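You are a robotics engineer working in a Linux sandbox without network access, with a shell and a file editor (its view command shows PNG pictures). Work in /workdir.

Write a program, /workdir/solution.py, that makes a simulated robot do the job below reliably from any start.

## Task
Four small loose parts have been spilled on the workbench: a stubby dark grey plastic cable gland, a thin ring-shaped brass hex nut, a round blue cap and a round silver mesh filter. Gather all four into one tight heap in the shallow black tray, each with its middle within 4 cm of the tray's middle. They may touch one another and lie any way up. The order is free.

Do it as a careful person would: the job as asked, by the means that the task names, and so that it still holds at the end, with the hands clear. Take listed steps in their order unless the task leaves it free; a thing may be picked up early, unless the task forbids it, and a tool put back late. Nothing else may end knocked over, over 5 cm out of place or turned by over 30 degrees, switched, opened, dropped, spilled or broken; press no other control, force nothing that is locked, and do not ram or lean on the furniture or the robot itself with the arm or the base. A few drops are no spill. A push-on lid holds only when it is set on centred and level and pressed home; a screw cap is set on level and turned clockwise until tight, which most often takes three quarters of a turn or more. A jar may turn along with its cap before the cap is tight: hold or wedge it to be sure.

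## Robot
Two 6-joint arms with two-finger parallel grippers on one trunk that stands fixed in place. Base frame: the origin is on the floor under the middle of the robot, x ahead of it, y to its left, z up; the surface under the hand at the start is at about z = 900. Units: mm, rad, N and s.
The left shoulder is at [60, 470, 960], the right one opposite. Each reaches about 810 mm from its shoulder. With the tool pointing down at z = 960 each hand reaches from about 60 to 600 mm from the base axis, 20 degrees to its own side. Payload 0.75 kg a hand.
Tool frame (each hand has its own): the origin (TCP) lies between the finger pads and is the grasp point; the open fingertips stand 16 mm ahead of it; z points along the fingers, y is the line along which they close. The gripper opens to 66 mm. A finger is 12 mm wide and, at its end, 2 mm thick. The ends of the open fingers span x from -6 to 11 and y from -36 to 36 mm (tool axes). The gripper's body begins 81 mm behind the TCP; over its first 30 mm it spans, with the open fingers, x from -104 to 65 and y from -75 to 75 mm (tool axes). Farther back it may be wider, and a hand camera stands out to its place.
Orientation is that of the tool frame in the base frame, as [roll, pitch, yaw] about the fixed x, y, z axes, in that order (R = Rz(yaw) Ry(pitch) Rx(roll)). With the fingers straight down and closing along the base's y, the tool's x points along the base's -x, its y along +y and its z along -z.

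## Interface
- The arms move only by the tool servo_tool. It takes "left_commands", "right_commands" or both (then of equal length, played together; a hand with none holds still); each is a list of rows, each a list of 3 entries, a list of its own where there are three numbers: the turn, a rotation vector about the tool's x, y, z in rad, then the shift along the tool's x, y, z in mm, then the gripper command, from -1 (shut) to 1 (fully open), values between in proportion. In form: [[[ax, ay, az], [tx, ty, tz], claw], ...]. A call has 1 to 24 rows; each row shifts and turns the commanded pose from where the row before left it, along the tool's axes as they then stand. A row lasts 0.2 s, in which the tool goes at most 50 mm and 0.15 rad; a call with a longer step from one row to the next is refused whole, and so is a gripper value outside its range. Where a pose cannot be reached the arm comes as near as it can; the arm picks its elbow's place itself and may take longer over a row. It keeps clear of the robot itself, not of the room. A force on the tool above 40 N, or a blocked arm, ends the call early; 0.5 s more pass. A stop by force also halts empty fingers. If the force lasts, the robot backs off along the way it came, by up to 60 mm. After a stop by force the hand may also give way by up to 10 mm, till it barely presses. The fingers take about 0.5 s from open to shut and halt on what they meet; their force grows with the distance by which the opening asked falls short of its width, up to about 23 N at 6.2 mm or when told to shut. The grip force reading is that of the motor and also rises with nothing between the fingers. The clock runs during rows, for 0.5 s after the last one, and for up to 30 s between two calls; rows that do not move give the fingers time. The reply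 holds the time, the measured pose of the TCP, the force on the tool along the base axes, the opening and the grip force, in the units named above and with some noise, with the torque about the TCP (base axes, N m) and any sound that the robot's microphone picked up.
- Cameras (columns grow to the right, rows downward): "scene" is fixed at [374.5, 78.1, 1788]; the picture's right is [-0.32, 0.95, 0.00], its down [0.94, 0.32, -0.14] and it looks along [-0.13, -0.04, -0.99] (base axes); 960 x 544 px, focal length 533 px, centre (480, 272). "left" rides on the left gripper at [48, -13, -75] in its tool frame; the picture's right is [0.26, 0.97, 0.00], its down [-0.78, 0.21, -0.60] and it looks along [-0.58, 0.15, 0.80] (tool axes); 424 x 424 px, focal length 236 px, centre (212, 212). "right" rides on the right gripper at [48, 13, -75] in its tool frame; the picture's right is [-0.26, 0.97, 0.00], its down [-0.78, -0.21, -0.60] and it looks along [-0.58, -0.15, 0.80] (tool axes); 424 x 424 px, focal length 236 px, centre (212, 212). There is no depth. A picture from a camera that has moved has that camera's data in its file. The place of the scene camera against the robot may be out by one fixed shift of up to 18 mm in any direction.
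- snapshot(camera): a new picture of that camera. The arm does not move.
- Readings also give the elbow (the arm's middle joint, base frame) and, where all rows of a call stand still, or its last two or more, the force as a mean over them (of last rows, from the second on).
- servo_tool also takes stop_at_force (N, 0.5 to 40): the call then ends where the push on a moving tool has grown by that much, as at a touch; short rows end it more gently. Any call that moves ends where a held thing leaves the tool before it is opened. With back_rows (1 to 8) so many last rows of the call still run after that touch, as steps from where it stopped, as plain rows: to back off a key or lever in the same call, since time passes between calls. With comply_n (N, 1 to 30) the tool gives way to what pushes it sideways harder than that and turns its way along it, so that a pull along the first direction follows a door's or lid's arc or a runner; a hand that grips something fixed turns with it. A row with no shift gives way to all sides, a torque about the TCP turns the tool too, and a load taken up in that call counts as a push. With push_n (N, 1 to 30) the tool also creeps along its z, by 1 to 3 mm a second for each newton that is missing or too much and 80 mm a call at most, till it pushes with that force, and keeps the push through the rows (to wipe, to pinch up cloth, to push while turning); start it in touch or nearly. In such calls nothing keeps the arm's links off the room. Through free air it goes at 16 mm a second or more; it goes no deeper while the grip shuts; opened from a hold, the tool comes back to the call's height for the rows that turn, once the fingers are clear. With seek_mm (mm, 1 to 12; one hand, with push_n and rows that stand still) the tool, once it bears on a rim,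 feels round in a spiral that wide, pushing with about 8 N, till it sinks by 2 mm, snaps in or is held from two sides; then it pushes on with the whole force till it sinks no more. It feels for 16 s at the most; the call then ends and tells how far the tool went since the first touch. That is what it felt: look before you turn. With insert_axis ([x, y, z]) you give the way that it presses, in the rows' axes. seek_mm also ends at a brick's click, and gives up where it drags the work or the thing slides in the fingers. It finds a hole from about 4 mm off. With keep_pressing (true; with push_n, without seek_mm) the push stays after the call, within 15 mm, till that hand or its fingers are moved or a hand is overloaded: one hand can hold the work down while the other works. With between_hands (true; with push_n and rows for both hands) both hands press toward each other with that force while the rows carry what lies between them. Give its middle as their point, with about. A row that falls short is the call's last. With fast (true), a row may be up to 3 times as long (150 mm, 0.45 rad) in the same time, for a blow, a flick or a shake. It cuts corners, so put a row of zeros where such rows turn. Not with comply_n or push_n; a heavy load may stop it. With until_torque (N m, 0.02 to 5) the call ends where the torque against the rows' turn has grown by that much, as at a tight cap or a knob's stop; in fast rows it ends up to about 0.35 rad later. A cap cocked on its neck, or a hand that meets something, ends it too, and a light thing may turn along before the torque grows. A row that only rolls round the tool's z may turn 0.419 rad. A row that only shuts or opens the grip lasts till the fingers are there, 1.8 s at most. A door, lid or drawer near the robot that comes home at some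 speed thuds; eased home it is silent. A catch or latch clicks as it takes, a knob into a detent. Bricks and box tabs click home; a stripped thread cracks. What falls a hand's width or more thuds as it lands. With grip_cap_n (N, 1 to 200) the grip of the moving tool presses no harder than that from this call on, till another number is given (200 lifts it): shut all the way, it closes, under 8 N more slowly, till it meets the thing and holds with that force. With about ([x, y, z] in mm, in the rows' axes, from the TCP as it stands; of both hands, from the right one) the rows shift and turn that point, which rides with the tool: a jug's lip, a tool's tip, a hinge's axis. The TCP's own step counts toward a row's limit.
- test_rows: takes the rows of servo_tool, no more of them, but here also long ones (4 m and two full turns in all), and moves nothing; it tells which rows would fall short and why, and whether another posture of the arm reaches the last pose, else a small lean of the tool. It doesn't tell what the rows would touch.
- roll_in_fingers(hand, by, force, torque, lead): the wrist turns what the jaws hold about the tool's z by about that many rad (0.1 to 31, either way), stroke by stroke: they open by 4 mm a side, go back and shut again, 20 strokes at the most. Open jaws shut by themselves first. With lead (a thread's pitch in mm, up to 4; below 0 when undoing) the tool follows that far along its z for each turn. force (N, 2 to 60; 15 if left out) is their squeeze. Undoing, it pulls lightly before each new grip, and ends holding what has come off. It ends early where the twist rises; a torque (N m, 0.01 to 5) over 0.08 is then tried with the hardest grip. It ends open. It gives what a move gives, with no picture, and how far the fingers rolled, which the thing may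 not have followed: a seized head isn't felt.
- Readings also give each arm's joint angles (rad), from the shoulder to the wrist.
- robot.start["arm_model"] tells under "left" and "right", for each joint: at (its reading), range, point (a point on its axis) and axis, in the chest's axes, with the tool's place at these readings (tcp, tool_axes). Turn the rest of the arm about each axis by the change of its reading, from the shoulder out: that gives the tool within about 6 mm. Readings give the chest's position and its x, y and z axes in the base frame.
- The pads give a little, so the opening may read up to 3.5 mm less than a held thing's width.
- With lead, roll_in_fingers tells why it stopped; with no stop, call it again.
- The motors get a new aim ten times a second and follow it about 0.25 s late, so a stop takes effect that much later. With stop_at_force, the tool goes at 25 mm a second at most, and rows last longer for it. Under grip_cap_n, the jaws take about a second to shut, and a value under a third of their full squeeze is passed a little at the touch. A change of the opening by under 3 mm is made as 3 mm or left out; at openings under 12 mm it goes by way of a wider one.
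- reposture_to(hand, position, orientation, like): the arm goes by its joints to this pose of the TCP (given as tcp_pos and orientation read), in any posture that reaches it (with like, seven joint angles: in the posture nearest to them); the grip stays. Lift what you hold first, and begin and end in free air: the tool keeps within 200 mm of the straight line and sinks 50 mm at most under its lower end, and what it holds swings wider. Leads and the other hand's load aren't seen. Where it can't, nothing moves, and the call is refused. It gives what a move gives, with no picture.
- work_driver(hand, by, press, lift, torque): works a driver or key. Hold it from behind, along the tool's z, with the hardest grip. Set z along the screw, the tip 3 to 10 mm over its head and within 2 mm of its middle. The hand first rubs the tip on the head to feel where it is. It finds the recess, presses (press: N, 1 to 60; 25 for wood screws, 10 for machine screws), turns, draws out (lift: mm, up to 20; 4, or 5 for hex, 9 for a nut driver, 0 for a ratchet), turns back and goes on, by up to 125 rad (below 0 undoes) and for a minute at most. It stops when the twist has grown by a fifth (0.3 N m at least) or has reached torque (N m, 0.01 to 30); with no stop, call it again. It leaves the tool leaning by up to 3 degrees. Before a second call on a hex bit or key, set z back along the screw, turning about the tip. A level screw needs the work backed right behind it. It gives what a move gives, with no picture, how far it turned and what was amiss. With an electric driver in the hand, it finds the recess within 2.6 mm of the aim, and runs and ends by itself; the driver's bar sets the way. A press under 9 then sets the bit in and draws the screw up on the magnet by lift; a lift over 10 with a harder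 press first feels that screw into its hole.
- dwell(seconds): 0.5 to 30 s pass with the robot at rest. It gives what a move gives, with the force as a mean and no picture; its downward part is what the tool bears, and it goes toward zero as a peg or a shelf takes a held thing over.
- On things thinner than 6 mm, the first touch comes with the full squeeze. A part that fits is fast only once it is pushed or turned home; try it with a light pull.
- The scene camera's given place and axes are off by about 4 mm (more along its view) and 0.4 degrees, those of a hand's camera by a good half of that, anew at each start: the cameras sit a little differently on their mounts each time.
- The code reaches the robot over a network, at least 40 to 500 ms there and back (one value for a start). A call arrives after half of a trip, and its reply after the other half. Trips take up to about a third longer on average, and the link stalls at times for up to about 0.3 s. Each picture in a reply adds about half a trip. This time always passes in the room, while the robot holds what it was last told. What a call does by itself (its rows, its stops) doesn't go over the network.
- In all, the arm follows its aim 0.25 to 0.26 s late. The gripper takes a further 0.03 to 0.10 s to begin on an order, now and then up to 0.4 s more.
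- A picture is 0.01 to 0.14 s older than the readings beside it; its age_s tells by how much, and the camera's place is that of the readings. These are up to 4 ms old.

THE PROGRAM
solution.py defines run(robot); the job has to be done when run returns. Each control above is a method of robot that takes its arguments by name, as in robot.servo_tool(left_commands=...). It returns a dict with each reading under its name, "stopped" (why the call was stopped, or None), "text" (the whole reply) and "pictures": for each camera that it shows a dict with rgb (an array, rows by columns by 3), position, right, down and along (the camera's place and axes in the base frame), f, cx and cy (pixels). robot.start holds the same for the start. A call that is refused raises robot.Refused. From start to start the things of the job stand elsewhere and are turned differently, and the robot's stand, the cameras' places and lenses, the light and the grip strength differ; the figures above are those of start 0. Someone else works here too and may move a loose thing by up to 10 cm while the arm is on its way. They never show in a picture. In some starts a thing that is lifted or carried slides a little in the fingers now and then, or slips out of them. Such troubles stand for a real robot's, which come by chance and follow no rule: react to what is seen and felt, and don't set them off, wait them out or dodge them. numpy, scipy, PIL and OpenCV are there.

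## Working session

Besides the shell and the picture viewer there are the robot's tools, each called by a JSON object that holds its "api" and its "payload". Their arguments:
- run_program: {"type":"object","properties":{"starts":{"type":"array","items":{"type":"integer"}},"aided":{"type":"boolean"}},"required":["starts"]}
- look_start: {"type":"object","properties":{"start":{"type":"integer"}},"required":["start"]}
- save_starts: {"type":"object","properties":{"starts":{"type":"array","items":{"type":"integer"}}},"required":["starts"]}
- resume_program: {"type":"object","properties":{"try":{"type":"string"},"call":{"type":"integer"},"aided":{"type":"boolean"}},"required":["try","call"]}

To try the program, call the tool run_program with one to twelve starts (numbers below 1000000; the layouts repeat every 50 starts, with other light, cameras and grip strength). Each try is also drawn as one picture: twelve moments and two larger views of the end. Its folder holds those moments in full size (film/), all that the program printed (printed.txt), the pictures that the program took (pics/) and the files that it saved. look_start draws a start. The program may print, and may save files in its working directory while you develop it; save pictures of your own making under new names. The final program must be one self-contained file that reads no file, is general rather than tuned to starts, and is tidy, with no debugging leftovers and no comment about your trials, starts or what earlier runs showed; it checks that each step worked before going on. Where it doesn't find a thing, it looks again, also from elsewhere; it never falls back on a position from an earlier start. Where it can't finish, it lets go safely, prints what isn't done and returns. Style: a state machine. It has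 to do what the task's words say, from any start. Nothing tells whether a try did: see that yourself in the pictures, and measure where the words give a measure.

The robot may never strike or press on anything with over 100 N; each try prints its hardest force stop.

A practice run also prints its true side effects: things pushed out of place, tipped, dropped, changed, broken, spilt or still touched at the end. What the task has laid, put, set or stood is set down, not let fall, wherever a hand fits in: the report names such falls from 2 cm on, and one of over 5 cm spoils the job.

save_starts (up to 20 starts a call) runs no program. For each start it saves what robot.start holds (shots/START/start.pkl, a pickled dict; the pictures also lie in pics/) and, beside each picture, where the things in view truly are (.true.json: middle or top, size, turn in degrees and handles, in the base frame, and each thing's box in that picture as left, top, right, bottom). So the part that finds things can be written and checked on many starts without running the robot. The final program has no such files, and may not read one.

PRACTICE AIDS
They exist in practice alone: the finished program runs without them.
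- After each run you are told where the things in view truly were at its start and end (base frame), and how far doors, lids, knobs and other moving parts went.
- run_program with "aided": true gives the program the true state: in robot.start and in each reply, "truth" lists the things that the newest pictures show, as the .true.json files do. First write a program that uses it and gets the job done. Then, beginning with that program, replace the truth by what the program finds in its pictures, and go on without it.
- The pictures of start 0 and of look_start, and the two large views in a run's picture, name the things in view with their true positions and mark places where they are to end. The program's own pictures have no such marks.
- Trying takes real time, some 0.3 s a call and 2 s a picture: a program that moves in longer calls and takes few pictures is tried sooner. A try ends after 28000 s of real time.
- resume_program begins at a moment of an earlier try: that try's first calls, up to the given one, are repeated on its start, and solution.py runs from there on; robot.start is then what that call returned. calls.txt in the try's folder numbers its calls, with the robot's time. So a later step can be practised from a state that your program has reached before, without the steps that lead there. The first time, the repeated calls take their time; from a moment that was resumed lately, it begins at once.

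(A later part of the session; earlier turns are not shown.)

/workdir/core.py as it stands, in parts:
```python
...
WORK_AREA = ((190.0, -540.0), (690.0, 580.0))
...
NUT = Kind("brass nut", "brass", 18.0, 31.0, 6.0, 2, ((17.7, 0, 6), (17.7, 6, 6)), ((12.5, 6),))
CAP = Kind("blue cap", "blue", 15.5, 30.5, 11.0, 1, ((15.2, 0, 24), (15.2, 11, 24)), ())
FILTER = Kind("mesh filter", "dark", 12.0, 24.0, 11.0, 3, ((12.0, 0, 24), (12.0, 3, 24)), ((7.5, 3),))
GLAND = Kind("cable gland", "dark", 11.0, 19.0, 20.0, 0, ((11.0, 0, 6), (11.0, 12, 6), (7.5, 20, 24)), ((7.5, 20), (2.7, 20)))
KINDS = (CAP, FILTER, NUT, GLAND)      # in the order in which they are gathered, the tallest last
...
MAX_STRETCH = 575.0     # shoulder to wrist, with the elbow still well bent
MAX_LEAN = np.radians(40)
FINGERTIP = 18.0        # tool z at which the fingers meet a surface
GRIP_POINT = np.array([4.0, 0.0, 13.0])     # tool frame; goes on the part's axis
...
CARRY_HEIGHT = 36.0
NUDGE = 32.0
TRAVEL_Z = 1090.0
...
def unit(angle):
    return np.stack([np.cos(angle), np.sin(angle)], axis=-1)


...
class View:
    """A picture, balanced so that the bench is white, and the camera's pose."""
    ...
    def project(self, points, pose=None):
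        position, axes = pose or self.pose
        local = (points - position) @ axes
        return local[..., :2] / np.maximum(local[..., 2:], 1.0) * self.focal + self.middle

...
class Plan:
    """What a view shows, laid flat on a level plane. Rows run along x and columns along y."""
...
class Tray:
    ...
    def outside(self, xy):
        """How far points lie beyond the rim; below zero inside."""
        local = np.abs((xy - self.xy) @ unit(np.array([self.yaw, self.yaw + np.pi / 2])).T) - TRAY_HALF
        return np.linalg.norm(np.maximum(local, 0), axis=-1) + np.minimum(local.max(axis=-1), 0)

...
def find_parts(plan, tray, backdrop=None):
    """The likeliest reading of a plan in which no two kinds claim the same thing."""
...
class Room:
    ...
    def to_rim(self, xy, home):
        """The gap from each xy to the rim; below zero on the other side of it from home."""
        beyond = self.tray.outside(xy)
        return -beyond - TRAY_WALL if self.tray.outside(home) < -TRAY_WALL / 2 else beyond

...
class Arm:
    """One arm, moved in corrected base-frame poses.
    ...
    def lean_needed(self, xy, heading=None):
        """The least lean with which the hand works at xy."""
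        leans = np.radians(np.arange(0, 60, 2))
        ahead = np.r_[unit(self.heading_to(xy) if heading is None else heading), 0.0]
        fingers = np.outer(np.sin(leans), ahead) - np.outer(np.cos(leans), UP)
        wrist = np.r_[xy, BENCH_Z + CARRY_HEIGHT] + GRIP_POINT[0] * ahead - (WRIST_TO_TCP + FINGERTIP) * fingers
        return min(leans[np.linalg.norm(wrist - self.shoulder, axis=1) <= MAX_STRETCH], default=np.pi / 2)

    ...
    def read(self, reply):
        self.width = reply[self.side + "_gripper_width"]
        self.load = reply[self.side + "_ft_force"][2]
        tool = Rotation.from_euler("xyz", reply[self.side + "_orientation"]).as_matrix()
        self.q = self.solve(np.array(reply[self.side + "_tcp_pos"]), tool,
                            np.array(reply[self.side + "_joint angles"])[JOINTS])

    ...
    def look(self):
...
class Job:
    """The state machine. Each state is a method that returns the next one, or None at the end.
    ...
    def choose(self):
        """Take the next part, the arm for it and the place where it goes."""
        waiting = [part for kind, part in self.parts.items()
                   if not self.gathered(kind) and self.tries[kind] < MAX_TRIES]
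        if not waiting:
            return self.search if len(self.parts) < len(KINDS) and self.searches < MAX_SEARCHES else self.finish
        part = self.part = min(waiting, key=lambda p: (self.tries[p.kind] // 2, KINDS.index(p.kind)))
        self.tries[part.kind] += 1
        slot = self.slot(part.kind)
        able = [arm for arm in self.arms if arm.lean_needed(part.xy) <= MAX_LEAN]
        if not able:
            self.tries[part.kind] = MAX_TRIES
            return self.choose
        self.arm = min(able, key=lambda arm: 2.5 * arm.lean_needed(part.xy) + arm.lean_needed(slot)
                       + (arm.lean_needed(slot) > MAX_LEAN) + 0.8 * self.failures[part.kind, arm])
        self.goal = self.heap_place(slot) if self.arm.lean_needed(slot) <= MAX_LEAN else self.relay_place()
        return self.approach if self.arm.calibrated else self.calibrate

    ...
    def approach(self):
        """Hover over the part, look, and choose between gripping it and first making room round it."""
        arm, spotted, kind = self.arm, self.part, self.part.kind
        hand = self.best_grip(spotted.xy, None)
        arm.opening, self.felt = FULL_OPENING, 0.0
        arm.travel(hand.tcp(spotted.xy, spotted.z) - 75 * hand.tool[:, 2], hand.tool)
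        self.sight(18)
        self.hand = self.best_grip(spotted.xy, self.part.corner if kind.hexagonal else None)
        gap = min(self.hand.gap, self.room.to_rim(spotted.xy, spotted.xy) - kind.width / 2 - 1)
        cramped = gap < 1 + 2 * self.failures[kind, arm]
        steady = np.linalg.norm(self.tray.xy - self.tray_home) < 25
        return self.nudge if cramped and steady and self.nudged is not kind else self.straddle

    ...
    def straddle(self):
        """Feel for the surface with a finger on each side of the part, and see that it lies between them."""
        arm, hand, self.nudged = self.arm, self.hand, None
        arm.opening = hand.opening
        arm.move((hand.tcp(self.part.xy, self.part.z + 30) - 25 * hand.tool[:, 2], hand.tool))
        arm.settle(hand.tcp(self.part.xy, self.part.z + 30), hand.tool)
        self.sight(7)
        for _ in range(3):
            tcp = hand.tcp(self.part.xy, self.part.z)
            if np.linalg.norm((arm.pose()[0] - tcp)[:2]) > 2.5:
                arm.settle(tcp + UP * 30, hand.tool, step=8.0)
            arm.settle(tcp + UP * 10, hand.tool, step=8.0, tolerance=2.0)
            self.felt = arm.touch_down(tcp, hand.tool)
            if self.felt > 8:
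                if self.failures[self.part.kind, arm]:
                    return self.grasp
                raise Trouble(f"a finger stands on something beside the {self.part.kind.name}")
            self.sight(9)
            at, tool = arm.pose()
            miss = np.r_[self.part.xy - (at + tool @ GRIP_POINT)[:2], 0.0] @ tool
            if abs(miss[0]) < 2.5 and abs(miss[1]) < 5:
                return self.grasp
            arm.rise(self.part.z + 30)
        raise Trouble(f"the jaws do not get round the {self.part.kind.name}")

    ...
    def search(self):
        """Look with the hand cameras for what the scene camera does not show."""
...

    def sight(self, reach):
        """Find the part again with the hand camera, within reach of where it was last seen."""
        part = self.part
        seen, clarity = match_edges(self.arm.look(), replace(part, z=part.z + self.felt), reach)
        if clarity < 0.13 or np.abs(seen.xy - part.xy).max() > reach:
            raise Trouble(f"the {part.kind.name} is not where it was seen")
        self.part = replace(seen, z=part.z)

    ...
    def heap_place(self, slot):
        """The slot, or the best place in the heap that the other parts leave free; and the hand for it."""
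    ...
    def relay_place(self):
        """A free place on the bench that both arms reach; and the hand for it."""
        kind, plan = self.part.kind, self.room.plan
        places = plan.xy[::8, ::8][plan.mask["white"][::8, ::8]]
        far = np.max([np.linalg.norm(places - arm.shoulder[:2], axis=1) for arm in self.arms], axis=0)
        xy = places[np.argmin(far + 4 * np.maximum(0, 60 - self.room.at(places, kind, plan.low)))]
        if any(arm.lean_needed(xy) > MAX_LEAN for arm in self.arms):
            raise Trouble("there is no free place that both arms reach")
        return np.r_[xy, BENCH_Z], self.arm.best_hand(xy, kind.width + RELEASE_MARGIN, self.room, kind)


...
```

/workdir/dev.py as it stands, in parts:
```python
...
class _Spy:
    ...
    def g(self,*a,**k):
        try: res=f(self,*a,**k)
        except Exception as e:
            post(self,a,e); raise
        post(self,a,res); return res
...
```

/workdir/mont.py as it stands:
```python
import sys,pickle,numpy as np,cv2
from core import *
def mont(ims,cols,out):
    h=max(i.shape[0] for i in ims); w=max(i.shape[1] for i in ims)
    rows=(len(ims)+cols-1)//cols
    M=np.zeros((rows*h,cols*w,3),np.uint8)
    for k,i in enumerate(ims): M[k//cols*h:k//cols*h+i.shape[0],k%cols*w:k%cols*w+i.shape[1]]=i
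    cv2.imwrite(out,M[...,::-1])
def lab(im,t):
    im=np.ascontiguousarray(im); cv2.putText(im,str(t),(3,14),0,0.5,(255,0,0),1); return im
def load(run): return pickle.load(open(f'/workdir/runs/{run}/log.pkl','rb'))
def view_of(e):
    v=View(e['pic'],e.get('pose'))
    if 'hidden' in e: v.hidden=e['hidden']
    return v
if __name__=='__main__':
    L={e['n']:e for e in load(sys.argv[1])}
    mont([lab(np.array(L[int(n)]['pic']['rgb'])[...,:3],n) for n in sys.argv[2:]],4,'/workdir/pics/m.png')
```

```bash
cd /workdir && cat > story.py <<'E'
import sys,re,glob
for f in sorted(glob.glob('runs/'+sys.argv[1]+'/dev.txt')):
    print('==',f[5:-8]); line='';P={};k=None
    for l in open(f):
        if l.startswith('SURVEY') and 'tray [' in l:
            P=dict(re.findall(r'(cap|filter|nut|gland)(\[.*?\])',l)); t=re.search(r'tray (\[.*?\])',l).group(1)
            if line: print(line,'->',P.get(k,'?').replace('.0',''),'T'+t.replace('.0','')); line=''
        elif l.startswith('CHOOSE'):
            m=re.search(r'CHOOSE (\d+) \S+ \w+ (\w+) (\w)\w+ pick lean (\d+) goal \[.*?\] lean (\d+)',l)
            if m: k=m.group(2); line='%s %s %s %s>%s %s'%(*m.groups(),P.get(k,'?').replace('.0',''))
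        elif l.startswith('  touch'): line+=' t'+l.split()[1]
        elif l.startswith('  grip (0.0'): line+=' w'+l.split()[3]
        elif l.startswith('NUDGE'): line+=' NUDGE'
        elif l.startswith('DROP'): line+=' DROP'
        elif l.startswith('MESS'): line+=' ---'
        elif l.startswith('SEARCH'): line+=' SEARCH'
        if '!!' in l: line+=' !!'+l.split()[0]+' '+l.split('!!')[1].strip()[:48]
E
python3 story.py '010*' | grep -v DROP
```

```text
== 010_start10
93 cap l 14>0 [45, -29] t1.3 w29.6 t-0.3 -> [-22, 24] T[427, 69]
120 filter l 20>10 [18, -80] t-6.8 NUDGE -> [17, -76] T[428, 67]
135 filter l 20>10 [17, -76] t1.1 w22.2 tstopped !!SET_DOWN stopped in row 3 (left hand): the held thing lef -> [22, -1] T[428, 66]
158 nut l 20>4 [101, 6] t2.7 t2.0 w30.4 t0.8 -> [-16, -19] T[428, 66]
191 gland l 0>0 [25, 48] t1.1 w24.2 t-0.0 -> [15, 22] T[431, 69]
== 010_start13
97 cap l 24>2 [79, -5] t-12.5 NUDGE -> [76, -7] T[442, 54]
115 cap l 22>2 [76, -7] t0.4 t0.4 t0.3 !!STRADDLE the jaws do not get round the blue cap -> [77, -6] T[441, 55]
158 filter r 14>28 [-1, -77] t-9.8 NUDGE -> [3, -70] T[441, 70]
178 filter l 18>12 [3, -70] t0.8 w17.0 !!GRASP stopped in row 4 (left hand): the held thing lef -> ? T[441, 69]
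203 nut l 0>6 [-23, 55] t0.2 w30.4 t1.9 -> [-18, -21] T[442, 69]
229 gland r 12>40 [23, -128] t2.0 w25.8 t1.9 -> [19, 23] T[442, 69]
254 cap l 22>0 [77, -17] t-11.4 NUDGE -> [75, -17] T[431, 70]
272 cap l 20>0 [75, -17] t0.9 w27.6 t0.6 -> [-30, -0] T[431, 70]
299 filter r 16>40 [-5, -70] t-10.4 NUDGE -> [2, -64] T[432, 70]
317 filter r 18>40 [2, -64] t1.7 t2.0 w22.8 t0.9 -> [24, -11] T[433, 71]
== 010_start14
106 cap l 18>10 [138, 99] t1.5 w30.6 t0.6 -> [-17, 16] T[357, -48]
133 filter r 0>0 [122, -95] t2.0 w22.9 t0.2 -> [19, -19] T[357, -48]
160 nut r 12>0 [55, 38] t1.4 w0.5 !!GRASP the brass nut is not in the jaws -> [56, 36] T[358, -48]
179 nut l 16>18 [56, 36] t1.1 w34.1 t0.7 -> [-20, -18] T[358, -48]
206 gland r 0>2 [70, -32] t4.1 NUDGE -> [54, -29] T[357, -47]
222 gland r 0>2 [54, -29] t7.2 t1.3 t11.8 !!STRADDLE a finger stands on something beside the cable gl -> [58, -32] T[358, -47]
254 gland r 0>2 [58, -32] t0.9 !!STRADDLE the cable gland is not where it was seen -> [52, -29] T[361, -47]
277 gland l 30>16 [52, -29] t1.8 t1.7 w23.8 tstopped !!SET_DOWN stopped in row 2 (left hand): the held thing lef t3.1 -> [20, 20] T[365, -49]
== 010_start16
98 cap l 16>0 [42, -11] t1.1 w30.4 t0.8 -> [-19, 23] T[435, 54]
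127 filter r 12>28 [35, -111] t1.2 w23.1 t-0.4 -> [19, -16] T[436, 54]
154 nut r 0>22 [-61, -108] t0.2 w30.4 t0.5 -> [-15, -16] T[437, 54]
181 gland l 0>6 [77, 197] t0.8 w19.8 t0.3 -> [21, 17] T[437, 55]
== 010_start77
31 filter r 0>4 [7, -300] t-0.5 w23.0 t0.5 -> [-14, -178] T[391, 156]
125 cap l 0>0 [-1, -45] t1.4 t1.3 w30.5 t0.9 -> [-23, 14] T[392, 155]
160 filter l 2>0 [47, -67] t3.6 NUDGE -> [32, -49] T[393, 155]
174 filter l 0>0 [32, -49] t1.4 w17.1 !!CARRY stopped in row 5 (left hand): the held thing lef -> [19, -15] T[393, 155]
195 nut l 0>0 [12, 55] t1.1 w30.2 t0.7 -> [-11, -19] T[394, 155]
224 gland l 20>0 [140, -68] t1.8 w19.9 t0.9 -> [10, 18] T[394, 155]
== 010_start8
99 cap r 0>20 [-91, -112] t0.3 w30.4 t0.5 -> [-19, 6] T[488, -17]
125 filter l 16>36 [-29, 38] t0.7 w23.0 t0.5 -> [16, -19] T[488, -18]
151 nut l 24>32 [30, 60] t1.5 w30.0 t0.2 -> [18, 16] T[489, -20]
177 gland r 0>16 [-133, -61] t1.2 w25.0 !!CARRY stopped in row 7 (right hand): the held thing le -> [-101, 12] T[489, -20]
198 gland l 12>34 [-101, 12] t0.6 w25.4 t0.7 -> [-11, -28] T[490, -20]
```

```bash
cd /workdir && for r in 010_start13 010_start10; do grep -B9 "^NUDGE" runs/$r/dev.txt | grep -E "mv|touch|NUDGE" | sed 's/rot \[[^]]*\]//' | cut -c1-130 | awk '/NUDGE/{print a; print b; print c; print d; print} {a=b;b=c;c=d;d=$0}' ; done; python3 - <<'E'
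import sys; sys.path.insert(0,'/workdir')
from mont import *
for r in('010_start13','010_start10'): print([(e['n'],e['cam'][0]) for e in load(r) if e['n']>90])
E
```

```text
   mv 108 l goal [530.1, 55.6, 921.1] miss [4.7, 2.9, 4.3]  tip 905.3 w 0.0 F [3.2, -0.3, 8.1] 
   mv 109 l goal [530.1, 55.6, 917.1] miss [5.7, 2.5, 6.5]  tip 903.6 w 0.0 F [8.8, -6.5, 11.6] 
  touch -12.5 tip 903.8
   mv 111 l goal [562.1, 55.6, 925.1] miss [0.2, 0.7, -0.7]  tip 904.3 w 0.0 F [-21.4, 15.7, -2.1] 
NUDGE 111 t203  
   mv 170 r goal [440.8, -23.8, 927.0] miss [0.9, 1.9, 1.3]  tip 908.3 w 0.0 F [5.5, 6.3, 6.0] 
   mv 171 r goal [440.8, -23.8, 923.0] miss [1.2, 2.1, 5.2]  tip 908.2 w 0.0 F [4.8, 4.1, 6.8] 
  touch -9.8 tip 910.4
   mv 173 r goal [440.8, 8.2, 925.2] miss [3.1, -0.2, 2.9]  tip 908.1 w 0.0 F [-14.4, -18.5, -1.0] 
NUDGE 173 t300  
   mv 265 l goal [517.9, 56.4, 921.1] miss [4.1, 2.8, 4.6]  tip 905.7 w 0.0 F [5.0, -4.3, 9.2] 
   mv 266 l goal [517.9, 56.4, 917.1] miss [4.8, 2.2, 7.6]  tip 904.6 w 0.0 F [7.8, -6.2, 11.5] 
  touch -11.4 tip 904.7
   mv 268 l goal [549.9, 56.4, 926.2] miss [0.0, 1.0, 0.6]  tip 906.7 w 0.0 F [-20.6, 15.0, -3.3] 
NUDGE 268 t469  
   mv 310 r goal [422.7, -0.1, 923.1] miss [-0.1, 2.3, 4.8]  tip 907.8 w 0.0 F [2.7, 4.6, 14.1] 
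   mv 311 r goal [422.7, -0.1, 919.1] miss [0.3, 2.5, 8.6]  tip 907.6 w 0.0 F [2.4, 3.6, 9.8] 
  touch -10.4 tip 908.3
   mv 313 r goal [450.4, 15.9, 929.3] miss [-0.7, 0.4, -1.2]  tip 908.0 w 0.0 F [-18.7, -19.0, -2.7] 
NUDGE 313 t555  
   mv 128 l goal [443.8, -11.1, 935.1] miss [-1.4, -0.6, -3.2]  tip 911.8 w 0.0 F [0.8, -2.3, 6.6] 
   mv 129 l goal [443.8, -11.1, 931.1] miss [-0.0, -2.0, 0.2]  tip 911.2 w 0.0 F [11.6, -14.3, 14.9] 
  touch -6.8 tip 911.6
   mv 131 l goal [443.8, 20.9, 928.2] miss [-0.6, 0.9, -2.9]  tip 905.3 w 0.0 F [17.5, -20.9, 0.9] 
NUDGE 131 t231  
[(97, 's'), (100, 'l'), (115, 's'), (118, 'l'), (122, 'l'), (132, 'l'), (142, 'l'), (153, 'l'), (158, 's'), (161, 'r'), (178, 's'), (180, 'l'), (182, 'l'), (184, 'l'), (188, 'l'), (195, 'l'), (203, 's'), (206, 'l'), (209, 'l'), (216, 'l'), (229, 's'), (232, 'r'), (236, 'r'), (241, 'r'), (254, 's'), (257, 'l'), (272, 's'), (275, 'l'), (278, 'l'), (285, 'l'), (299, 's'), (302, 'r'), (317, 's'), (320, 'r'), (323, 'r'), (330, 'r'), (338, 'r'), (352, 's')]
[(93, 's'), (96, 'l'), (100, 'l'), (106, 'l'), (120, 's'), (123, 'l'), (135, 's'), (138, 'l'), (141, 'l'), (147, 'l'), (158, 's'), (161, 'l'), (164, 'l'), (169, 'l'), (177, 'l'), (191, 's'), (194, 'l'), (197, 'l'), (204, 'l'), (217, 's')]
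```

```bash
cd /workdir && python3 - <<'E'
import glob,json,re
from mont import *
for d in sorted(glob.glob('runs/0[01]*')):
    try: L=[e for e in load(d[5:]) if e['cam']=='scene']
    except Exception as e: continue
    i=int(d.split('start')[1])%50
    T={x['name']:x for x in json.load(open(f'shots/{i}/pics/000_scene.true.json'))['things'] if 'centre' in x}
    out=[]
    for n,x in L[0]['truth'].items():
        if n in T and np.linalg.norm(np.array(x['centre'][:2])-T[n]['centre'][:2])>3: out.append((n,T[n]['centre'],x['centre']))
    for a,b in zip(L,L[1:]):
        mv=[n for n in a['truth'] if np.linalg.norm(np.array(a['truth'][n]['centre'][:2])-b['truth'][n]['centre'][:2])>20]
        if len(mv)>1: out.append((b['n'],mv))
    if out: print(d,out)
E
```

```text
(no output)
```

```bash
cd /workdir && python3 - <<'E'
s=open('core.py').read()
def rep(a,b):
    global s
    assert s.count(a)==1,(s.count(a),a)
    s=s.replace(a,b)
rep('''        gap = min(self.hand.gap, self.room.to_rim(spotted.xy, spotted.xy) - kind.width / 2 - 1)
        cramped = gap < 1 + 2 * self.failures[kind, arm]
        steady = np.linalg.norm(self.tray.xy - self.tray_home) < 25
''','''        tight = min(self.hand.gap, self.room.to_rim(spotted.xy, spotted.xy) - kind.width / 2) < 5
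        cramped = self.hand.gap < 0 or (tight and self.has_failed(kind))
        steady = np.linalg.norm(self.tray.xy - self.tray_home) < 20
''')
rep("if self.failures[self.part.kind, arm]:","if self.has_failed(self.part.kind):")
rep('''    def sight(self, reach):''','''    def has_failed(self, kind):
        return any(self.failures[kind, arm] for arm in self.arms)

    def sight(self, reach):''')
rep("NUDGE = 32.0","NUDGE = 25.0")
rep("MAX_LEAN = np.radians(40)\n","MAX_LEAN = np.radians(48)\nMAX_PLACING_LEAN = np.radians(40)\n")
rep("(arm.lean_needed(slot) > MAX_LEAN)","(arm.lean_needed(slot) > MAX_PLACING_LEAN)")
rep('''        self.goal = self.heap_place(slot) if self.arm.lean_needed(slot) <= MAX_LEAN else self.relay_place()''','''        self.goal = self.relay_place() if self.arm.lean_needed(slot) > MAX_PLACING_LEAN else self.heap_place(slot)''')
rep("if any(arm.lean_needed(xy) > MAX_LEAN for arm","if any(arm.lean_needed(xy) > MAX_PLACING_LEAN for arm")
open('core.py','w').write(s)
E
cat > t_search.py <<'E'
import glob,re,sys
from mont import *
N={'brass nut':'brass back nut','blue cap':'thread cap','mesh filter':'mesh filter','cable gland':'cable gland'}
good=[];bad=[]
for d in sorted(glob.glob('runs/00[678]*')):
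    txt=open(d+'/dev.txt').read()
    ns=[int(x) for x in re.findall(r'calib (\d+) \w+ True',txt)][1::2]
    L={e['n']:e for e in load(d[5:])}
    for n in ns:
        e=L[n]; v=view_of(e); tray=Tray(**e['tray'])
        for k,p in find_parts(Plan(v,tray.xy-220,tray.xy+220,1.0),tray).items():
            err=np.linalg.norm(p.xy-e['truth'][N[k.name]]['centre'][:2])
            (good if err<25 else bad).append((k.name.split()[1],round(p.doubt,1),int(err),p.xy.round().tolist(),d[5:],n))
for k in('cap','filter','nut','gland'): print(k,sorted(float(g[1]) for g in good if g[0]==k))
for b in bad: print(b)
E
python3 t_search.py
```

```text
cap [0.5, 0.7, 0.7, 0.8, 1.1, 1.2, 1.2, 1.5, 1.7, 2.1, 2.2, 2.2]
filter [0.5, 0.5, 0.5, 0.6, 0.6, 0.6, 0.8, 0.9, 0.9, 1.1, 1.6, 1.8, 2.1]
nut [1.5, 2.2, 2.8, 2.8, 2.9, 3.0, 3.0, 3.7]
gland [0.9, 1.2, 1.3, 1.6, 2.0, 2.0, 2.3, 2.4, 2.4, 2.6, 2.8]
('gland', np.float64(3.7), 137, [553.0, 86.0], '006_start1', 9)
('gland', np.float64(3.7), 193, [502.0, 197.0], '007_start11', 8)
('gland', np.float64(3.4), 100, [464.0, 109.0], '007_start17', 69)
('gland', np.float64(3.8), 155, [455.0, 73.0], '007_start2', 66)
('gland', np.float64(3.5), 147, [457.0, 76.0], '007_start3', 66)
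('gland', np.float64(3.7), 207, [505.0, -3.0], '007_start6', 70)
('gland', np.float64(3.8), 288, [246.0, -79.0], '007_start7', 63)
('gland', np.float64(2.8), 160, [562.0, 99.0], '008_start25', 71)
('gland', np.float64(3.9), 269, [385.0, 65.0], '008_start26', 39)
('gland', np.float64(4.5), 208, [506.0, -3.0], '008_start6', 64)
```

```bash
cd /workdir && cat > blind.py <<'E'


# ======== practice scenario: blind spots and stale positions ========
_fp,_ft,_stt=find_parts,find_tray,spot_tray
_S={'n':0,'shift':{CAP:60,FILTER:25,NUT:30}}
def find_tray(v):
    _S['n']+=1
    return None if _S['n']<=2 else _ft(v)
def spot_tray(v): return None if _S['n']==2 and v.light.shape[1]>500 else _stt(v)
def find_parts(plan,tray,*a):
    P=_fp(plan,tray,*a)
    if plan.view.light.shape[1]>500 and GLAND in P and tray.outside(P[GLAND].xy)>0: del P[GLAND]
    return P
_ap=Job.approach
def approach(s):
    d=_S['shift'].pop(s.part.kind,0)
    s.part=replace(s.part,xy=s.part.xy+d*unit(np.float64(s.robot.n)))
    return _ap(s)
Job.approach=approach
E
cat core.py dev.py blind.py > solution.py; python3 -c "import solution"
```

```text
(no output)
```

{"api": "run_program", "payload": {"starts": [15,18,20], "aided": true}}

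```text
start 15: the program ran to its end; ended at 424 s after 212 calls; force stops 0; side effects: none; picture: runs/011_start15/film.png
truly, at the start (base frame, mm): brass back nut middle [508.0, 333.0, 903.0], turned 156.0 degrees; antistatic tray top [426.0, 84.0, 902.0], turned 95.0 degrees; cable gland middle [367.0, 287.0, 910.0], turned -50.0 degrees; thread cap middle [285.0, -91.0, 905.0], turned 16.0 degrees; mesh filter middle [283.0, -157.0, 905.0], turned 8.0 degrees; antistatic tray middle [426.0, 84.0, 906.0], turned 95.0 degrees; flash button middle [577.0, -193.0, 943.0], slid to -0.0 (shut 0.0, open 2.0); display lens middle [628.0, 212.0, 904.0], turned 145.0 degrees; programmer lid middle [649.0, -150.0, 959.0], turned to -0.0 degrees (shut 0.0, open 105.0); board programmer middle [635.0, -150.0, 927.0], turned -90.0 degrees
truly, at the end (base frame, mm): brass back nut middle [409.0, 61.0, 905.0], turned 150.0 degrees; antistatic tray top [424.0, 81.0, 902.0], turned 95.0 degrees; cable gland middle [441.0, 99.0, 912.0], turned -75.0 degrees; thread cap middle [407.0, 102.0, 907.0], turned 0.0 degrees; mesh filter middle [442.0, 69.0, 908.0], turned 64.0 degrees; bench scale tare button middle [569.0, -635.0, 919.0], slid to -0.0 (shut 0.0, open 2.0); top stock drawer middle [499.0, -670.0, 779.0], slid to 0.0 (shut 0.0, open 475.0); measuring jug middle [640.0, -850.0, 977.0], turned -90.0 degrees; bench scale middle [655.0, -580.0, 909.0], turned -90.0 degrees
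truly, parts that move: flash button slides from 0 (shut) to 2 (open) mm: -0 at the start, -0 to -0 on the way, -0 at the end; programmer lid turns from 0 (shut) to 105 (open) degrees: -0 at the start, -0 to -0 on the way, -0 at the end; bench scale tare button slides from 0 (shut) to 2 (open) mm: -0 at the start, -0 to -0 on the way, -0 at the end; hand pump plunger slides from 0 (shut) to 35 (open) mm: -0 at the start, -0 to -0 on the way, -0 at the end; red vent tap turns from 0 (shut) to 90 (open) degrees: 90 at the start, 90 to 90 on the way, 90 at the end; blue rig tap lever turns from 0 (shut) to 90 (open) degrees: 0 at the start, 0 to 0 on the way, 0 at the end; right double base unit door turns from 0 (shut) to 108 (open) degrees: 0 at the start, 0 to 0 on the way, 0 at the end; meter power button slides from 0 (shut) to 1 (open) mm: -0 at the start, -0 to -0 on the way, -0 at the end
Trouble: the blue cap is not where it was seen
Trouble: the brass nut is not where it was seen
All four parts are in the heap.

start 18: the program ran to its end; ended at 361 s after 182 calls; force stops 0; side effects: none; picture: runs/011_start18/film.png
truly, at the start (base frame, mm): brass back nut middle [476.0, 347.0, 903.0], turned -149.0 degrees; antistatic tray top [406.0, 77.0, 902.0], turned -39.0 degrees; cable gland middle [363.0, 346.0, 910.0], turned -21.0 degrees; thread cap middle [281.0, -154.0, 905.0], turned 63.0 degrees; mesh filter middle [456.0, -158.0, 905.0], turned 106.0 degrees; antistatic tray middle [406.0, 77.0, 906.0], turned -39.0 degrees; flash button middle [577.0, -243.0, 943.0], slid to -0.0 (shut 0.0, open 2.0); display lens middle [628.0, 162.0, 904.0], turned 145.0 degrees; programmer lid middle [649.0, -200.0, 959.0], turned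 to -0.0 degrees (shut 0.0, open 105.0); board programmer middle [635.0, -200.0, 927.0], turned -90.0 degrees
truly, at the end (base frame, mm): brass back nut middle [390.0, 57.0, 905.0], turned 173.0 degrees; antistatic tray top [407.0, 78.0, 902.0], turned -39.0 degrees; cable gland middle [425.0, 96.0, 912.0], turned -15.0 degrees; thread cap middle [386.0, 100.0, 907.0], turned 131.0 degrees; mesh filter middle [429.0, 66.0, 907.0], turned 132.0 degrees; bench scale tare button middle [569.0, -685.0, 919.0], slid to -0.0 (shut 0.0, open 2.0); top stock drawer middle [499.0, -720.0, 779.0], slid to 0.0 (shut 0.0, open 475.0); bench scale middle [655.0, -630.0, 909.0], turned -90.0 degrees
truly, parts that move: flash button slides from 0 (shut) to 2 (open) mm: -0 at the start, -0 to -0 on the way, -0 at the end; programmer lid turns from 0 (shut) to 105 (open) degrees: -0 at the start, -0 to -0 on the way, -0 at the end; red vent tap turns from 0 (shut) to 90 (open) degrees: 90 at the start, 90 to 90 on the way, 90 at the end; right double base unit door turns from 0 (shut) to 108 (open) degrees: 0 at the start, 0 to 0 on the way, 0 at the end; brass union nut turns from 0 (shut) to 360 (open) degrees: -0 at the start, -0 to -0 on the way, -0 at the end; blue rig tap lever turns from 0 (shut) to 90 (open) degrees: 0 at the start, 0 to 0 on the way, 0 at the end; hand pump plunger slides from 0 (shut) to 35 (open) mm: -0 at the start, -0 to -0 on the way, -0 at the end; bench scale tare button slides from 0 (shut) to 2 (open) mm: -0 at the start, -0 to -0 on the way, -0 at the end
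Trouble: the blue cap is not where it was seen
Trouble: the mesh filter is not where it was seen
Trouble: the brass nut is not where it was seen
All four parts are in the heap.

start 20: the program ran to its end; ended at 352 s after 193 calls; force stops 0; side effects: none; picture: runs/011_start20/film.png
truly, at the start (base frame, mm): brass back nut middle [498.0, 228.0, 903.0], turned 161.0 degrees; antistatic tray top [450.0, 28.0, 902.0], turned -100.0 degrees; cable gland middle [384.0, 218.0, 910.0], turned -119.0 degrees; thread cap middle [307.0, -203.0, 905.0], turned 100.0 degrees; mesh filter middle [417.0, -242.0, 905.0], turned 21.0 degrees; antistatic tray middle [450.0, 28.0, 906.0], turned -100.0 degrees; display lens middle [628.0, 112.0, 904.0], turned 145.0 degrees; flash button middle [577.0, -293.0, 943.0], slid to -0.0 (shut 0.0, open 2.0); programmer lid middle [649.0, -250.0, 959.0], turned to -0.0 degrees (shut 0.0, open 105.0); board programmer middle [635.0, -250.0, 927.0], turned -90.0 degrees; white probe lead middle [694.0, 236.0, 905.0]; probe lead plug middle [699.0, 164.0, 905.0], turned 176.0 degrees; circuit board middle [721.0, 125.0, 906.0], turned 0.0 degrees
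truly, at the end (base frame, mm): brass back nut middle [436.0, 7.0, 905.0], turned 154.0 degrees; antistatic tray top [451.0, 28.0, 902.0], turned -99.0 degrees; cable gland middle [468.0, 46.0, 912.0], turned -116.0 degrees; thread cap middle [438.0, 46.0, 908.0], turned 102.0 degrees; mesh filter middle [470.0, 13.0, 907.0], turned 39.0 degrees; bench scale tare button middle [569.0, -735.0, 919.0], slid to -0.0 (shut 0.0, open 2.0); top stock drawer middle [499.0, -770.0, 779.0], slid to 0.0 (shut 0.0, open 475.0); bench scale middle [655.0, -680.0, 909.0], turned -90.0 degrees; failed resin print middle [577.0, 914.0, 917.0], turned -65.0 degrees
truly, parts that move: flash button slides from 0 (shut) to 2 (open) mm: -0 at the start, -0 to -0 on the way, -0 at the end; programmer lid turns from 0 (shut) to 105 (open) degrees: -0 at the start, -0 to -0 on the way, -0 at the end; hand pump plunger slides from 0 (shut) to 35 (open) mm: -0 at the start, -0 to -0 on the way, -0 at the end; right double base unit door turns from 0 (shut) to 108 (open) degrees: 0 at the start, 0 to 0 on the way, 0 at the end; red vent tap turns from 0 (shut) to 90 (open) degrees: 90 at the start, 90 to 90 on the way, 90 at the end; blue rig tap lever turns from 0 (shut) to 90 (open) degrees: 0 at the start, 0 to 0 on the way, 0 at the end; brass union nut turns from 0 (shut) to 360 (open) degrees: -0 at the start, -0 to -0 on the way, -0 at the end; bench scale tare button slides from 0 (shut) to 2 (open) mm: -0 at the start, -0 to -0 on the way, -0 at the end
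Trouble: the blue cap is not where it was seen
Trouble: the mesh filter is not where it was seen
Trouble: the brass nut is not where it was seen
All four parts are in the heap.
```

```bash
cd /workdir && python3 story.py '011*'; grep -h -E "SEARCH|FINISH" runs/011*/dev.txt
```

```text
== 011_start15
 SEARCH -> ? T[431, 72]
11 cap r 0>32 [-143, -179] !!APPROACH the blue cap is not where it was seen -> [-143, -179] T[431, 72]
21 cap l 22>0 [-143, -179] t-3.5 NUDGE -> [-133, -182] T[431, 72]
41 filter r 0>30 [-145, -246] t-0.7 w23.2 t0.7 -> [21, -14] T[430, 72]
70 nut l 0>4 [83, 254] !!APPROACH the brass nut is not where it was seen -> [83, 254] T[430, 72]
74 nut l 0>4 [83, 254] t1.2 w30.2 t0.2 -> [-15, -20] T[431, 72]
104 cap l 24>0 [-133, -182] t-3.0 NUDGE -> [-112, -185] T[431, 72]
121 cap l 26>0 [-112, -185] t2.3 t2.2 w30.0 t-0.7 -> [-17, 22] T[428, 69]
187 gland l 0>2 ? t0.9 w18.4 t0.5 -> [18, 19] T[428, 69]
== 011_start18
 SEARCH -> ? T[412, 85]
11 cap r 0>32 [-125, -232] !!APPROACH the blue cap is not where it was seen -> [-125, -232] T[412, 85]
21 cap r 0>32 [-125, -232] t1.1 w30.3 t6.5 -> [-22, 22] T[412, 86]
49 filter r 0>30 [50, -236] !!APPROACH the mesh filter is not where it was seen -> [50, -236] T[412, 86]
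55 filter r 0>30 [50, -236] t1.3 w22.8 t0.9 -> [22, -12] T[413, 86]
88 nut l 0>0 [69, 270] !!APPROACH the brass nut is not where it was seen -> [69, 270] T[413, 86]
96 nut l 0>0 [69, 270] t1.0 w30.3 t0.3 -> [-16, -21] T[413, 86]
157 gland l 0>0 ? t1.3 w18.4 t0.0 -> [19, 17] T[413, 86]
== 011_start20
 SEARCH -> ? T[447, 31]
10 cap r 0>26 [-144, -232] !!APPROACH the blue cap is not where it was seen -> [-144, -232] T[447, 31]
20 cap r 0>26 [-144, -232] t-0.5 w30.4 t1.7 -> [-15, 23] T[447, 32]
52 filter r 0>24 [-33, -272] !!APPROACH the mesh filter is not where it was seen -> [-33, -272] T[447, 32]
58 filter r 0>24 [-33, -272] t0.6 w23.0 t0.5 -> [20, -15] T[448, 32]
90 nut l 0>14 [48, 202] !!APPROACH the brass nut is not where it was seen -> [48, 202] T[448, 32]
100 nut l 0>14 [48, 202] t-0.4 w30.3 t0.9 -> [-14, -21] T[448, 32]
166 gland l 0>14 ? t0.2 w18.5 t0.1 -> [18, 18] T[448, 31]
SEARCH 8 t19  
SEARCH 187 t381  
FINISH 212 t424  
SEARCH 8 t18  
SEARCH 157 t318  
FINISH 182 t360  
SEARCH 7 t17  
SEARCH 166 t310  
FINISH 193 t352  
```

{"api": "save_starts", "payload": {"starts": [50,51,52,53,54,55,56,57,58,59,60,61,62,63,64,65,66,67,68,69]}}

```text
shots/50: start.pkl, pics/000_scene.true.json, pics/000_right.true.json, pics/000_left.true.json
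shots/51: start.pkl, pics/000_scene.true.json, pics/000_right.true.json, pics/000_left.true.json
shots/52: start.pkl, pics/000_scene.true.json, pics/000_right.true.json, pics/000_left.true.json
shots/53: start.pkl, pics/000_scene.true.json, pics/000_right.true.json, pics/000_left.true.json
shots/54: start.pkl, pics/000_scene.true.json, pics/000_right.true.json, pics/000_left.true.json
shots/55: start.pkl, pics/000_scene.true.json, pics/000_right.true.json, pics/000_left.true.json
shots/56: start.pkl, pics/000_scene.true.json, pics/000_right.true.json, pics/000_left.true.json
shots/57: start.pkl, pics/000_scene.true.json, pics/000_right.true.json, pics/000_left.true.json
shots/58: start.pkl, pics/000_scene.true.json, pics/000_right.true.json, pics/000_left.true.json
shots/59: start.pkl, pics/000_scene.true.json, pics/000_right.true.json, pics/000_left.true.json
shots/60: start.pkl, pics/000_scene.true.json, pics/000_right.true.json, pics/000_left.true.json
shots/61: start.pkl, pics/000_scene.true.json, pics/000_right.true.json, pics/000_left.true.json
shots/62: start.pkl, pics/000_scene.true.json, pics/000_right.true.json, pics/000_left.true.json
shots/63: start.pkl, pics/000_scene.true.json, pics/000_right.true.json, pics/000_left.true.json
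shots/64: start.pkl, pics/000_scene.true.json, pics/000_right.true.json, pics/000_left.true.json
shots/65: start.pkl, pics/000_scene.true.json, pics/000_right.true.json, pics/000_left.true.json
shots/66: start.pkl, pics/000_scene.true.json, pics/000_right.true.json, pics/000_left.true.json
shots/67: start.pkl, pics/000_scene.true.json, pics/000_right.true.json, pics/000_left.true.json
shots/68: start.pkl, pics/000_scene.true.json, pics/000_right.true.json, pics/000_left.true.json
shots/69: start.pkl, pics/000_scene.true.json, pics/000_right.true.json, pics/000_left.true.json
```

{"api": "save_starts", "payload": {"starts": [1010,1011,1012,1013,1014,1015,1016,1017,1018,1019,1020,1021,1022,1023,1024,1025,1026,1027,1028,1029]}}

```text
shots/1010: start.pkl, pics/000_scene.true.json, pics/000_right.true.json, pics/000_left.true.json
shots/1011: start.pkl, pics/000_scene.true.json, pics/000_right.true.json, pics/000_left.true.json
shots/1012: start.pkl, pics/000_scene.true.json, pics/000_right.true.json, pics/000_left.true.json
shots/1013: start.pkl, pics/000_scene.true.json, pics/000_right.true.json, pics/000_left.true.json
shots/1014: start.pkl, pics/000_scene.true.json, pics/000_right.true.json, pics/000_left.true.json
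shots/1015: start.pkl, pics/000_scene.true.json, pics/000_right.true.json, pics/000_left.true.json
shots/1016: start.pkl, pics/000_scene.true.json, pics/000_right.true.json, pics/000_left.true.json
shots/1017: start.pkl, pics/000_scene.true.json, pics/000_right.true.json, pics/000_left.true.json
shots/1018: start.pkl, pics/000_scene.true.json, pics/000_right.true.json, pics/000_left.true.json
shots/1019: start.pkl, pics/000_scene.true.json, pics/000_right.true.json, pics/000_left.true.json
shots/1020: start.pkl, pics/000_scene.true.json, pics/000_right.true.json, pics/000_left.true.json
shots/1021: start.pkl, pics/000_scene.true.json, pics/000_right.true.json, pics/000_left.true.json
shots/1022: start.pkl, pics/000_scene.true.json, pics/000_right.true.json, pics/000_left.true.json
shots/1023: start.pkl, pics/000_scene.true.json, pics/000_right.true.json, pics/000_left.true.json
shots/1024: start.pkl, pics/000_scene.true.json, pics/000_right.true.json, pics/000_left.true.json
shots/1025: start.pkl, pics/000_scene.true.json, pics/000_right.true.json, pics/000_left.true.json
shots/1026: start.pkl, pics/000_scene.true.json, pics/000_right.true.json, pics/000_left.true.json
shots/1027: start.pkl, pics/000_scene.true.json, pics/000_right.true.json, pics/000_left.true.json
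shots/1028: start.pkl, pics/000_scene.true.json, pics/000_right.true.json, pics/000_left.true.json
shots/1029: start.pkl, pics/000_scene.true.json, pics/000_right.true.json, pics/000_left.true.json
```

{"api": "save_starts", "payload": {"starts": [73100,73101,73102,73103,73104,73105,73106,73107,73108,73109,73120,73121,73122,73123,73124,73125,73126,73127,73128,73129]}}

```text
shots/73100: start.pkl, pics/000_scene.true.json, pics/000_right.true.json, pics/000_left.true.json
shots/73101: start.pkl, pics/000_scene.true.json, pics/000_right.true.json, pics/000_left.true.json
shots/73102: start.pkl, pics/000_scene.true.json, pics/000_right.true.json, pics/000_left.true.json
shots/73103: start.pkl, pics/000_scene.true.json, pics/000_right.true.json, pics/000_left.true.json
shots/73104: start.pkl, pics/000_scene.true.json, pics/000_right.true.json, pics/000_left.true.json
shots/73105: start.pkl, pics/000_scene.true.json, pics/000_right.true.json, pics/000_left.true.json
shots/73106: start.pkl, pics/000_scene.true.json, pics/000_right.true.json, pics/000_left.true.json
shots/73107: start.pkl, pics/000_scene.true.json, pics/000_right.true.json, pics/000_left.true.json
shots/73108: start.pkl, pics/000_scene.true.json, pics/000_right.true.json, pics/000_left.true.json
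shots/73109: start.pkl, pics/000_scene.true.json, pics/000_right.true.json, pics/000_left.true.json
shots/73120: start.pkl, pics/000_scene.true.json, pics/000_right.true.json, pics/000_left.true.json
shots/73121: start.pkl, pics/000_scene.true.json, pics/000_right.true.json, pics/000_left.true.json
shots/73122: start.pkl, pics/000_scene.true.json, pics/000_right.true.json, pics/000_left.true.json
shots/73123: start.pkl, pics/000_scene.true.json, pics/000_right.true.json, pics/000_left.true.json
shots/73124: start.pkl, pics/000_scene.true.json, pics/000_right.true.json, pics/000_left.true.json
shots/73125: start.pkl, pics/000_scene.true.json, pics/000_right.true.json, pics/000_left.true.json
shots/73126: start.pkl, pics/000_scene.true.json, pics/000_right.true.json, pics/000_left.true.json
shots/73127: start.pkl, pics/000_scene.true.json, pics/000_right.true.json, pics/000_left.true.json
shots/73128: start.pkl, pics/000_scene.true.json, pics/000_right.true.json, pics/000_left.true.json
shots/73129: start.pkl, pics/000_scene.true.json, pics/000_right.true.json, pics/000_left.true.json
```

```bash
cd /workdir && cat > t_scene.py <<'E'
import pickle,json,time,sys,os
from core import *
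N={'brass nut':'brass back nut','blue cap':'thread cap','mesh filter':'mesh filter','cable gland':'cable gland'}
D={k:[] for k in KINDS}; MM=[]
for i in sorted(map(int,os.listdir('shots'))):
    s=pickle.load(open(f'shots/{i}/start.pkl','rb'))
    T={x['name']:x for x in json.load(open(f'shots/{i}/pics/000_scene.true.json'))['things'] if 'centre' in x}
    v=View(s['pictures']['scene']); tr=find_tray(v); o=[]
    if tr is None: o.append('notray(spot %s)'%(spot_tray(v) is not None)); tr=spot_tray(v)
    if tr is not None:
        off=tr.xy-T['antistatic tray']['centre'][:2]
        P=find_parts(Plan(v,*WORK_AREA,1.0),tr)
        for k in KINDS:
            if N[k.name] not in T: o.append('(hidden %s%s)'%(k.name[-3:],' FALSE %.1f'%P[k].doubt if k in P else '')); continue
            if k not in P: o.append('MISS '+k.name); continue
            e=np.linalg.norm(P[k].xy-off-T[N[k.name]]['centre'][:2]); D[k].append(P[k].doubt)
            if e>7 or P[k].doubt>2.3: o.append('%s e%.0f d%.1f'%(k.name,e,P[k].doubt))
    class R:
        start=s; Refused=KeyError
        def snapshot(self,camera): return s
    for side in('right','left'):
        a=Arm(R(),side); a.look(); m=a.mount-a.stated_mount; MM.append(m)
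        if not m.any(): o.append('nomount '+side)
    if o: print(i,o)
for k in KINDS: print(k.name,np.percentile(D[k],[50,90,100]).round(1))
print(np.std(MM,axis=0),np.linalg.norm(MM,axis=1).max())
E
python3 t_scene.py
```

```text
0 ['nomount left']
2 ['nomount left']
4 ['MISS blue cap', 'mesh filter e8 d0.7']
5 ['nomount left']
9 ['MISS blue cap', 'nomount left']
10 ['nomount left']
11 ['nomount left']
12 ['nomount left']
14 ['nomount right']
15 ['blue cap e4 d2.7', 'mesh filter e566 d4.3', 'nomount right', 'nomount left']
16 ['cable gland e281 d1.0']
18 ['nomount left']
19 ['MISS blue cap']
20 ['nomount left']
24 ['MISS mesh filter']
26 ['notray(spot False)']
27 ['nomount left']
50 ['nomount right']
52 ['blue cap e1 d2.6', 'MISS mesh filter', 'nomount right']
53 ['MISS brass nut']
57 ['nomount right']
59 ['blue cap e2 d2.5', 'MISS mesh filter', 'nomount left']
62 ['nomount right']
63 ['blue cap e1 d3.1']
64 ['nomount right', 'nomount left']
65 ['nomount right']
68 ['MISS blue cap']
69 ['nomount left']
1010 ['nomount left']
1012 ['nomount right', 'nomount left']
1013 ['nomount left']
1014 ['nomount right']
1015 ['nomount right', 'nomount left']
1017 ['MISS mesh filter']
1018 ['nomount right', 'nomount left']
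1024 ['nomount left']
73100 ['nomount right']
73104 ['mesh filter e8 d0.2']
73105 ['nomount left']
73106 ['nomount left']
73109 ['nomount left']
73129 ['brass nut e7 d0.8']
blue cap [0.7 1.7 3.1]
mesh filter [0.6 1.  4.3]
brass nut [1.1 1.3 2.2]
cable gland [1.2 1.6 2.2]
[1.74348709 1.34526009 2.1300021 ] 7.703720682668227
```

```bash
cd /workdir && python3 - <<'E'
import json
from mont import *
ims=[]
for i,n in((4,'thread cap'),(9,'thread cap'),(15,'mesh filter'),(16,'cable gland'),(19,'thread cap'),(24,'mesh filter'),(52,'mesh filter'),(53,'brass back nut'),(59,'mesh filter'),(68,'thread cap'),(1017,'mesh filter'),(63,'thread cap')):
    s=pickle.load(open(f'shots/{i}/start.pkl','rb')); T={x['name']:x for x in json.load(open(f'shots/{i}/pics/000_scene.true.json'))['things'] if 'centre' in x}
    v=View(s['pictures']['scene']); c=np.int32(v.project(np.array(T[n]['centre'])))
    rgb=np.array(s['pictures']['scene']['rgb'])[...,:3]
    ims.append(lab(cv2.resize(rgb[c[1]-35:c[1]+35,c[0]-35:c[0]+35],(210,210),interpolation=cv2.INTER_CUBIC),'%d %s'%(i,n)))
mont(ims,6,'pics/m.png')
E
cat runs/0*/dev.txt | grep calib | grep -c "mount \[0.0, 0.0, 0.0\]"; cat runs/0*/dev.txt | grep -c calib;  grep -h calib runs/01*/dev.txt | grep -c False
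```

```text
3
202
0
```

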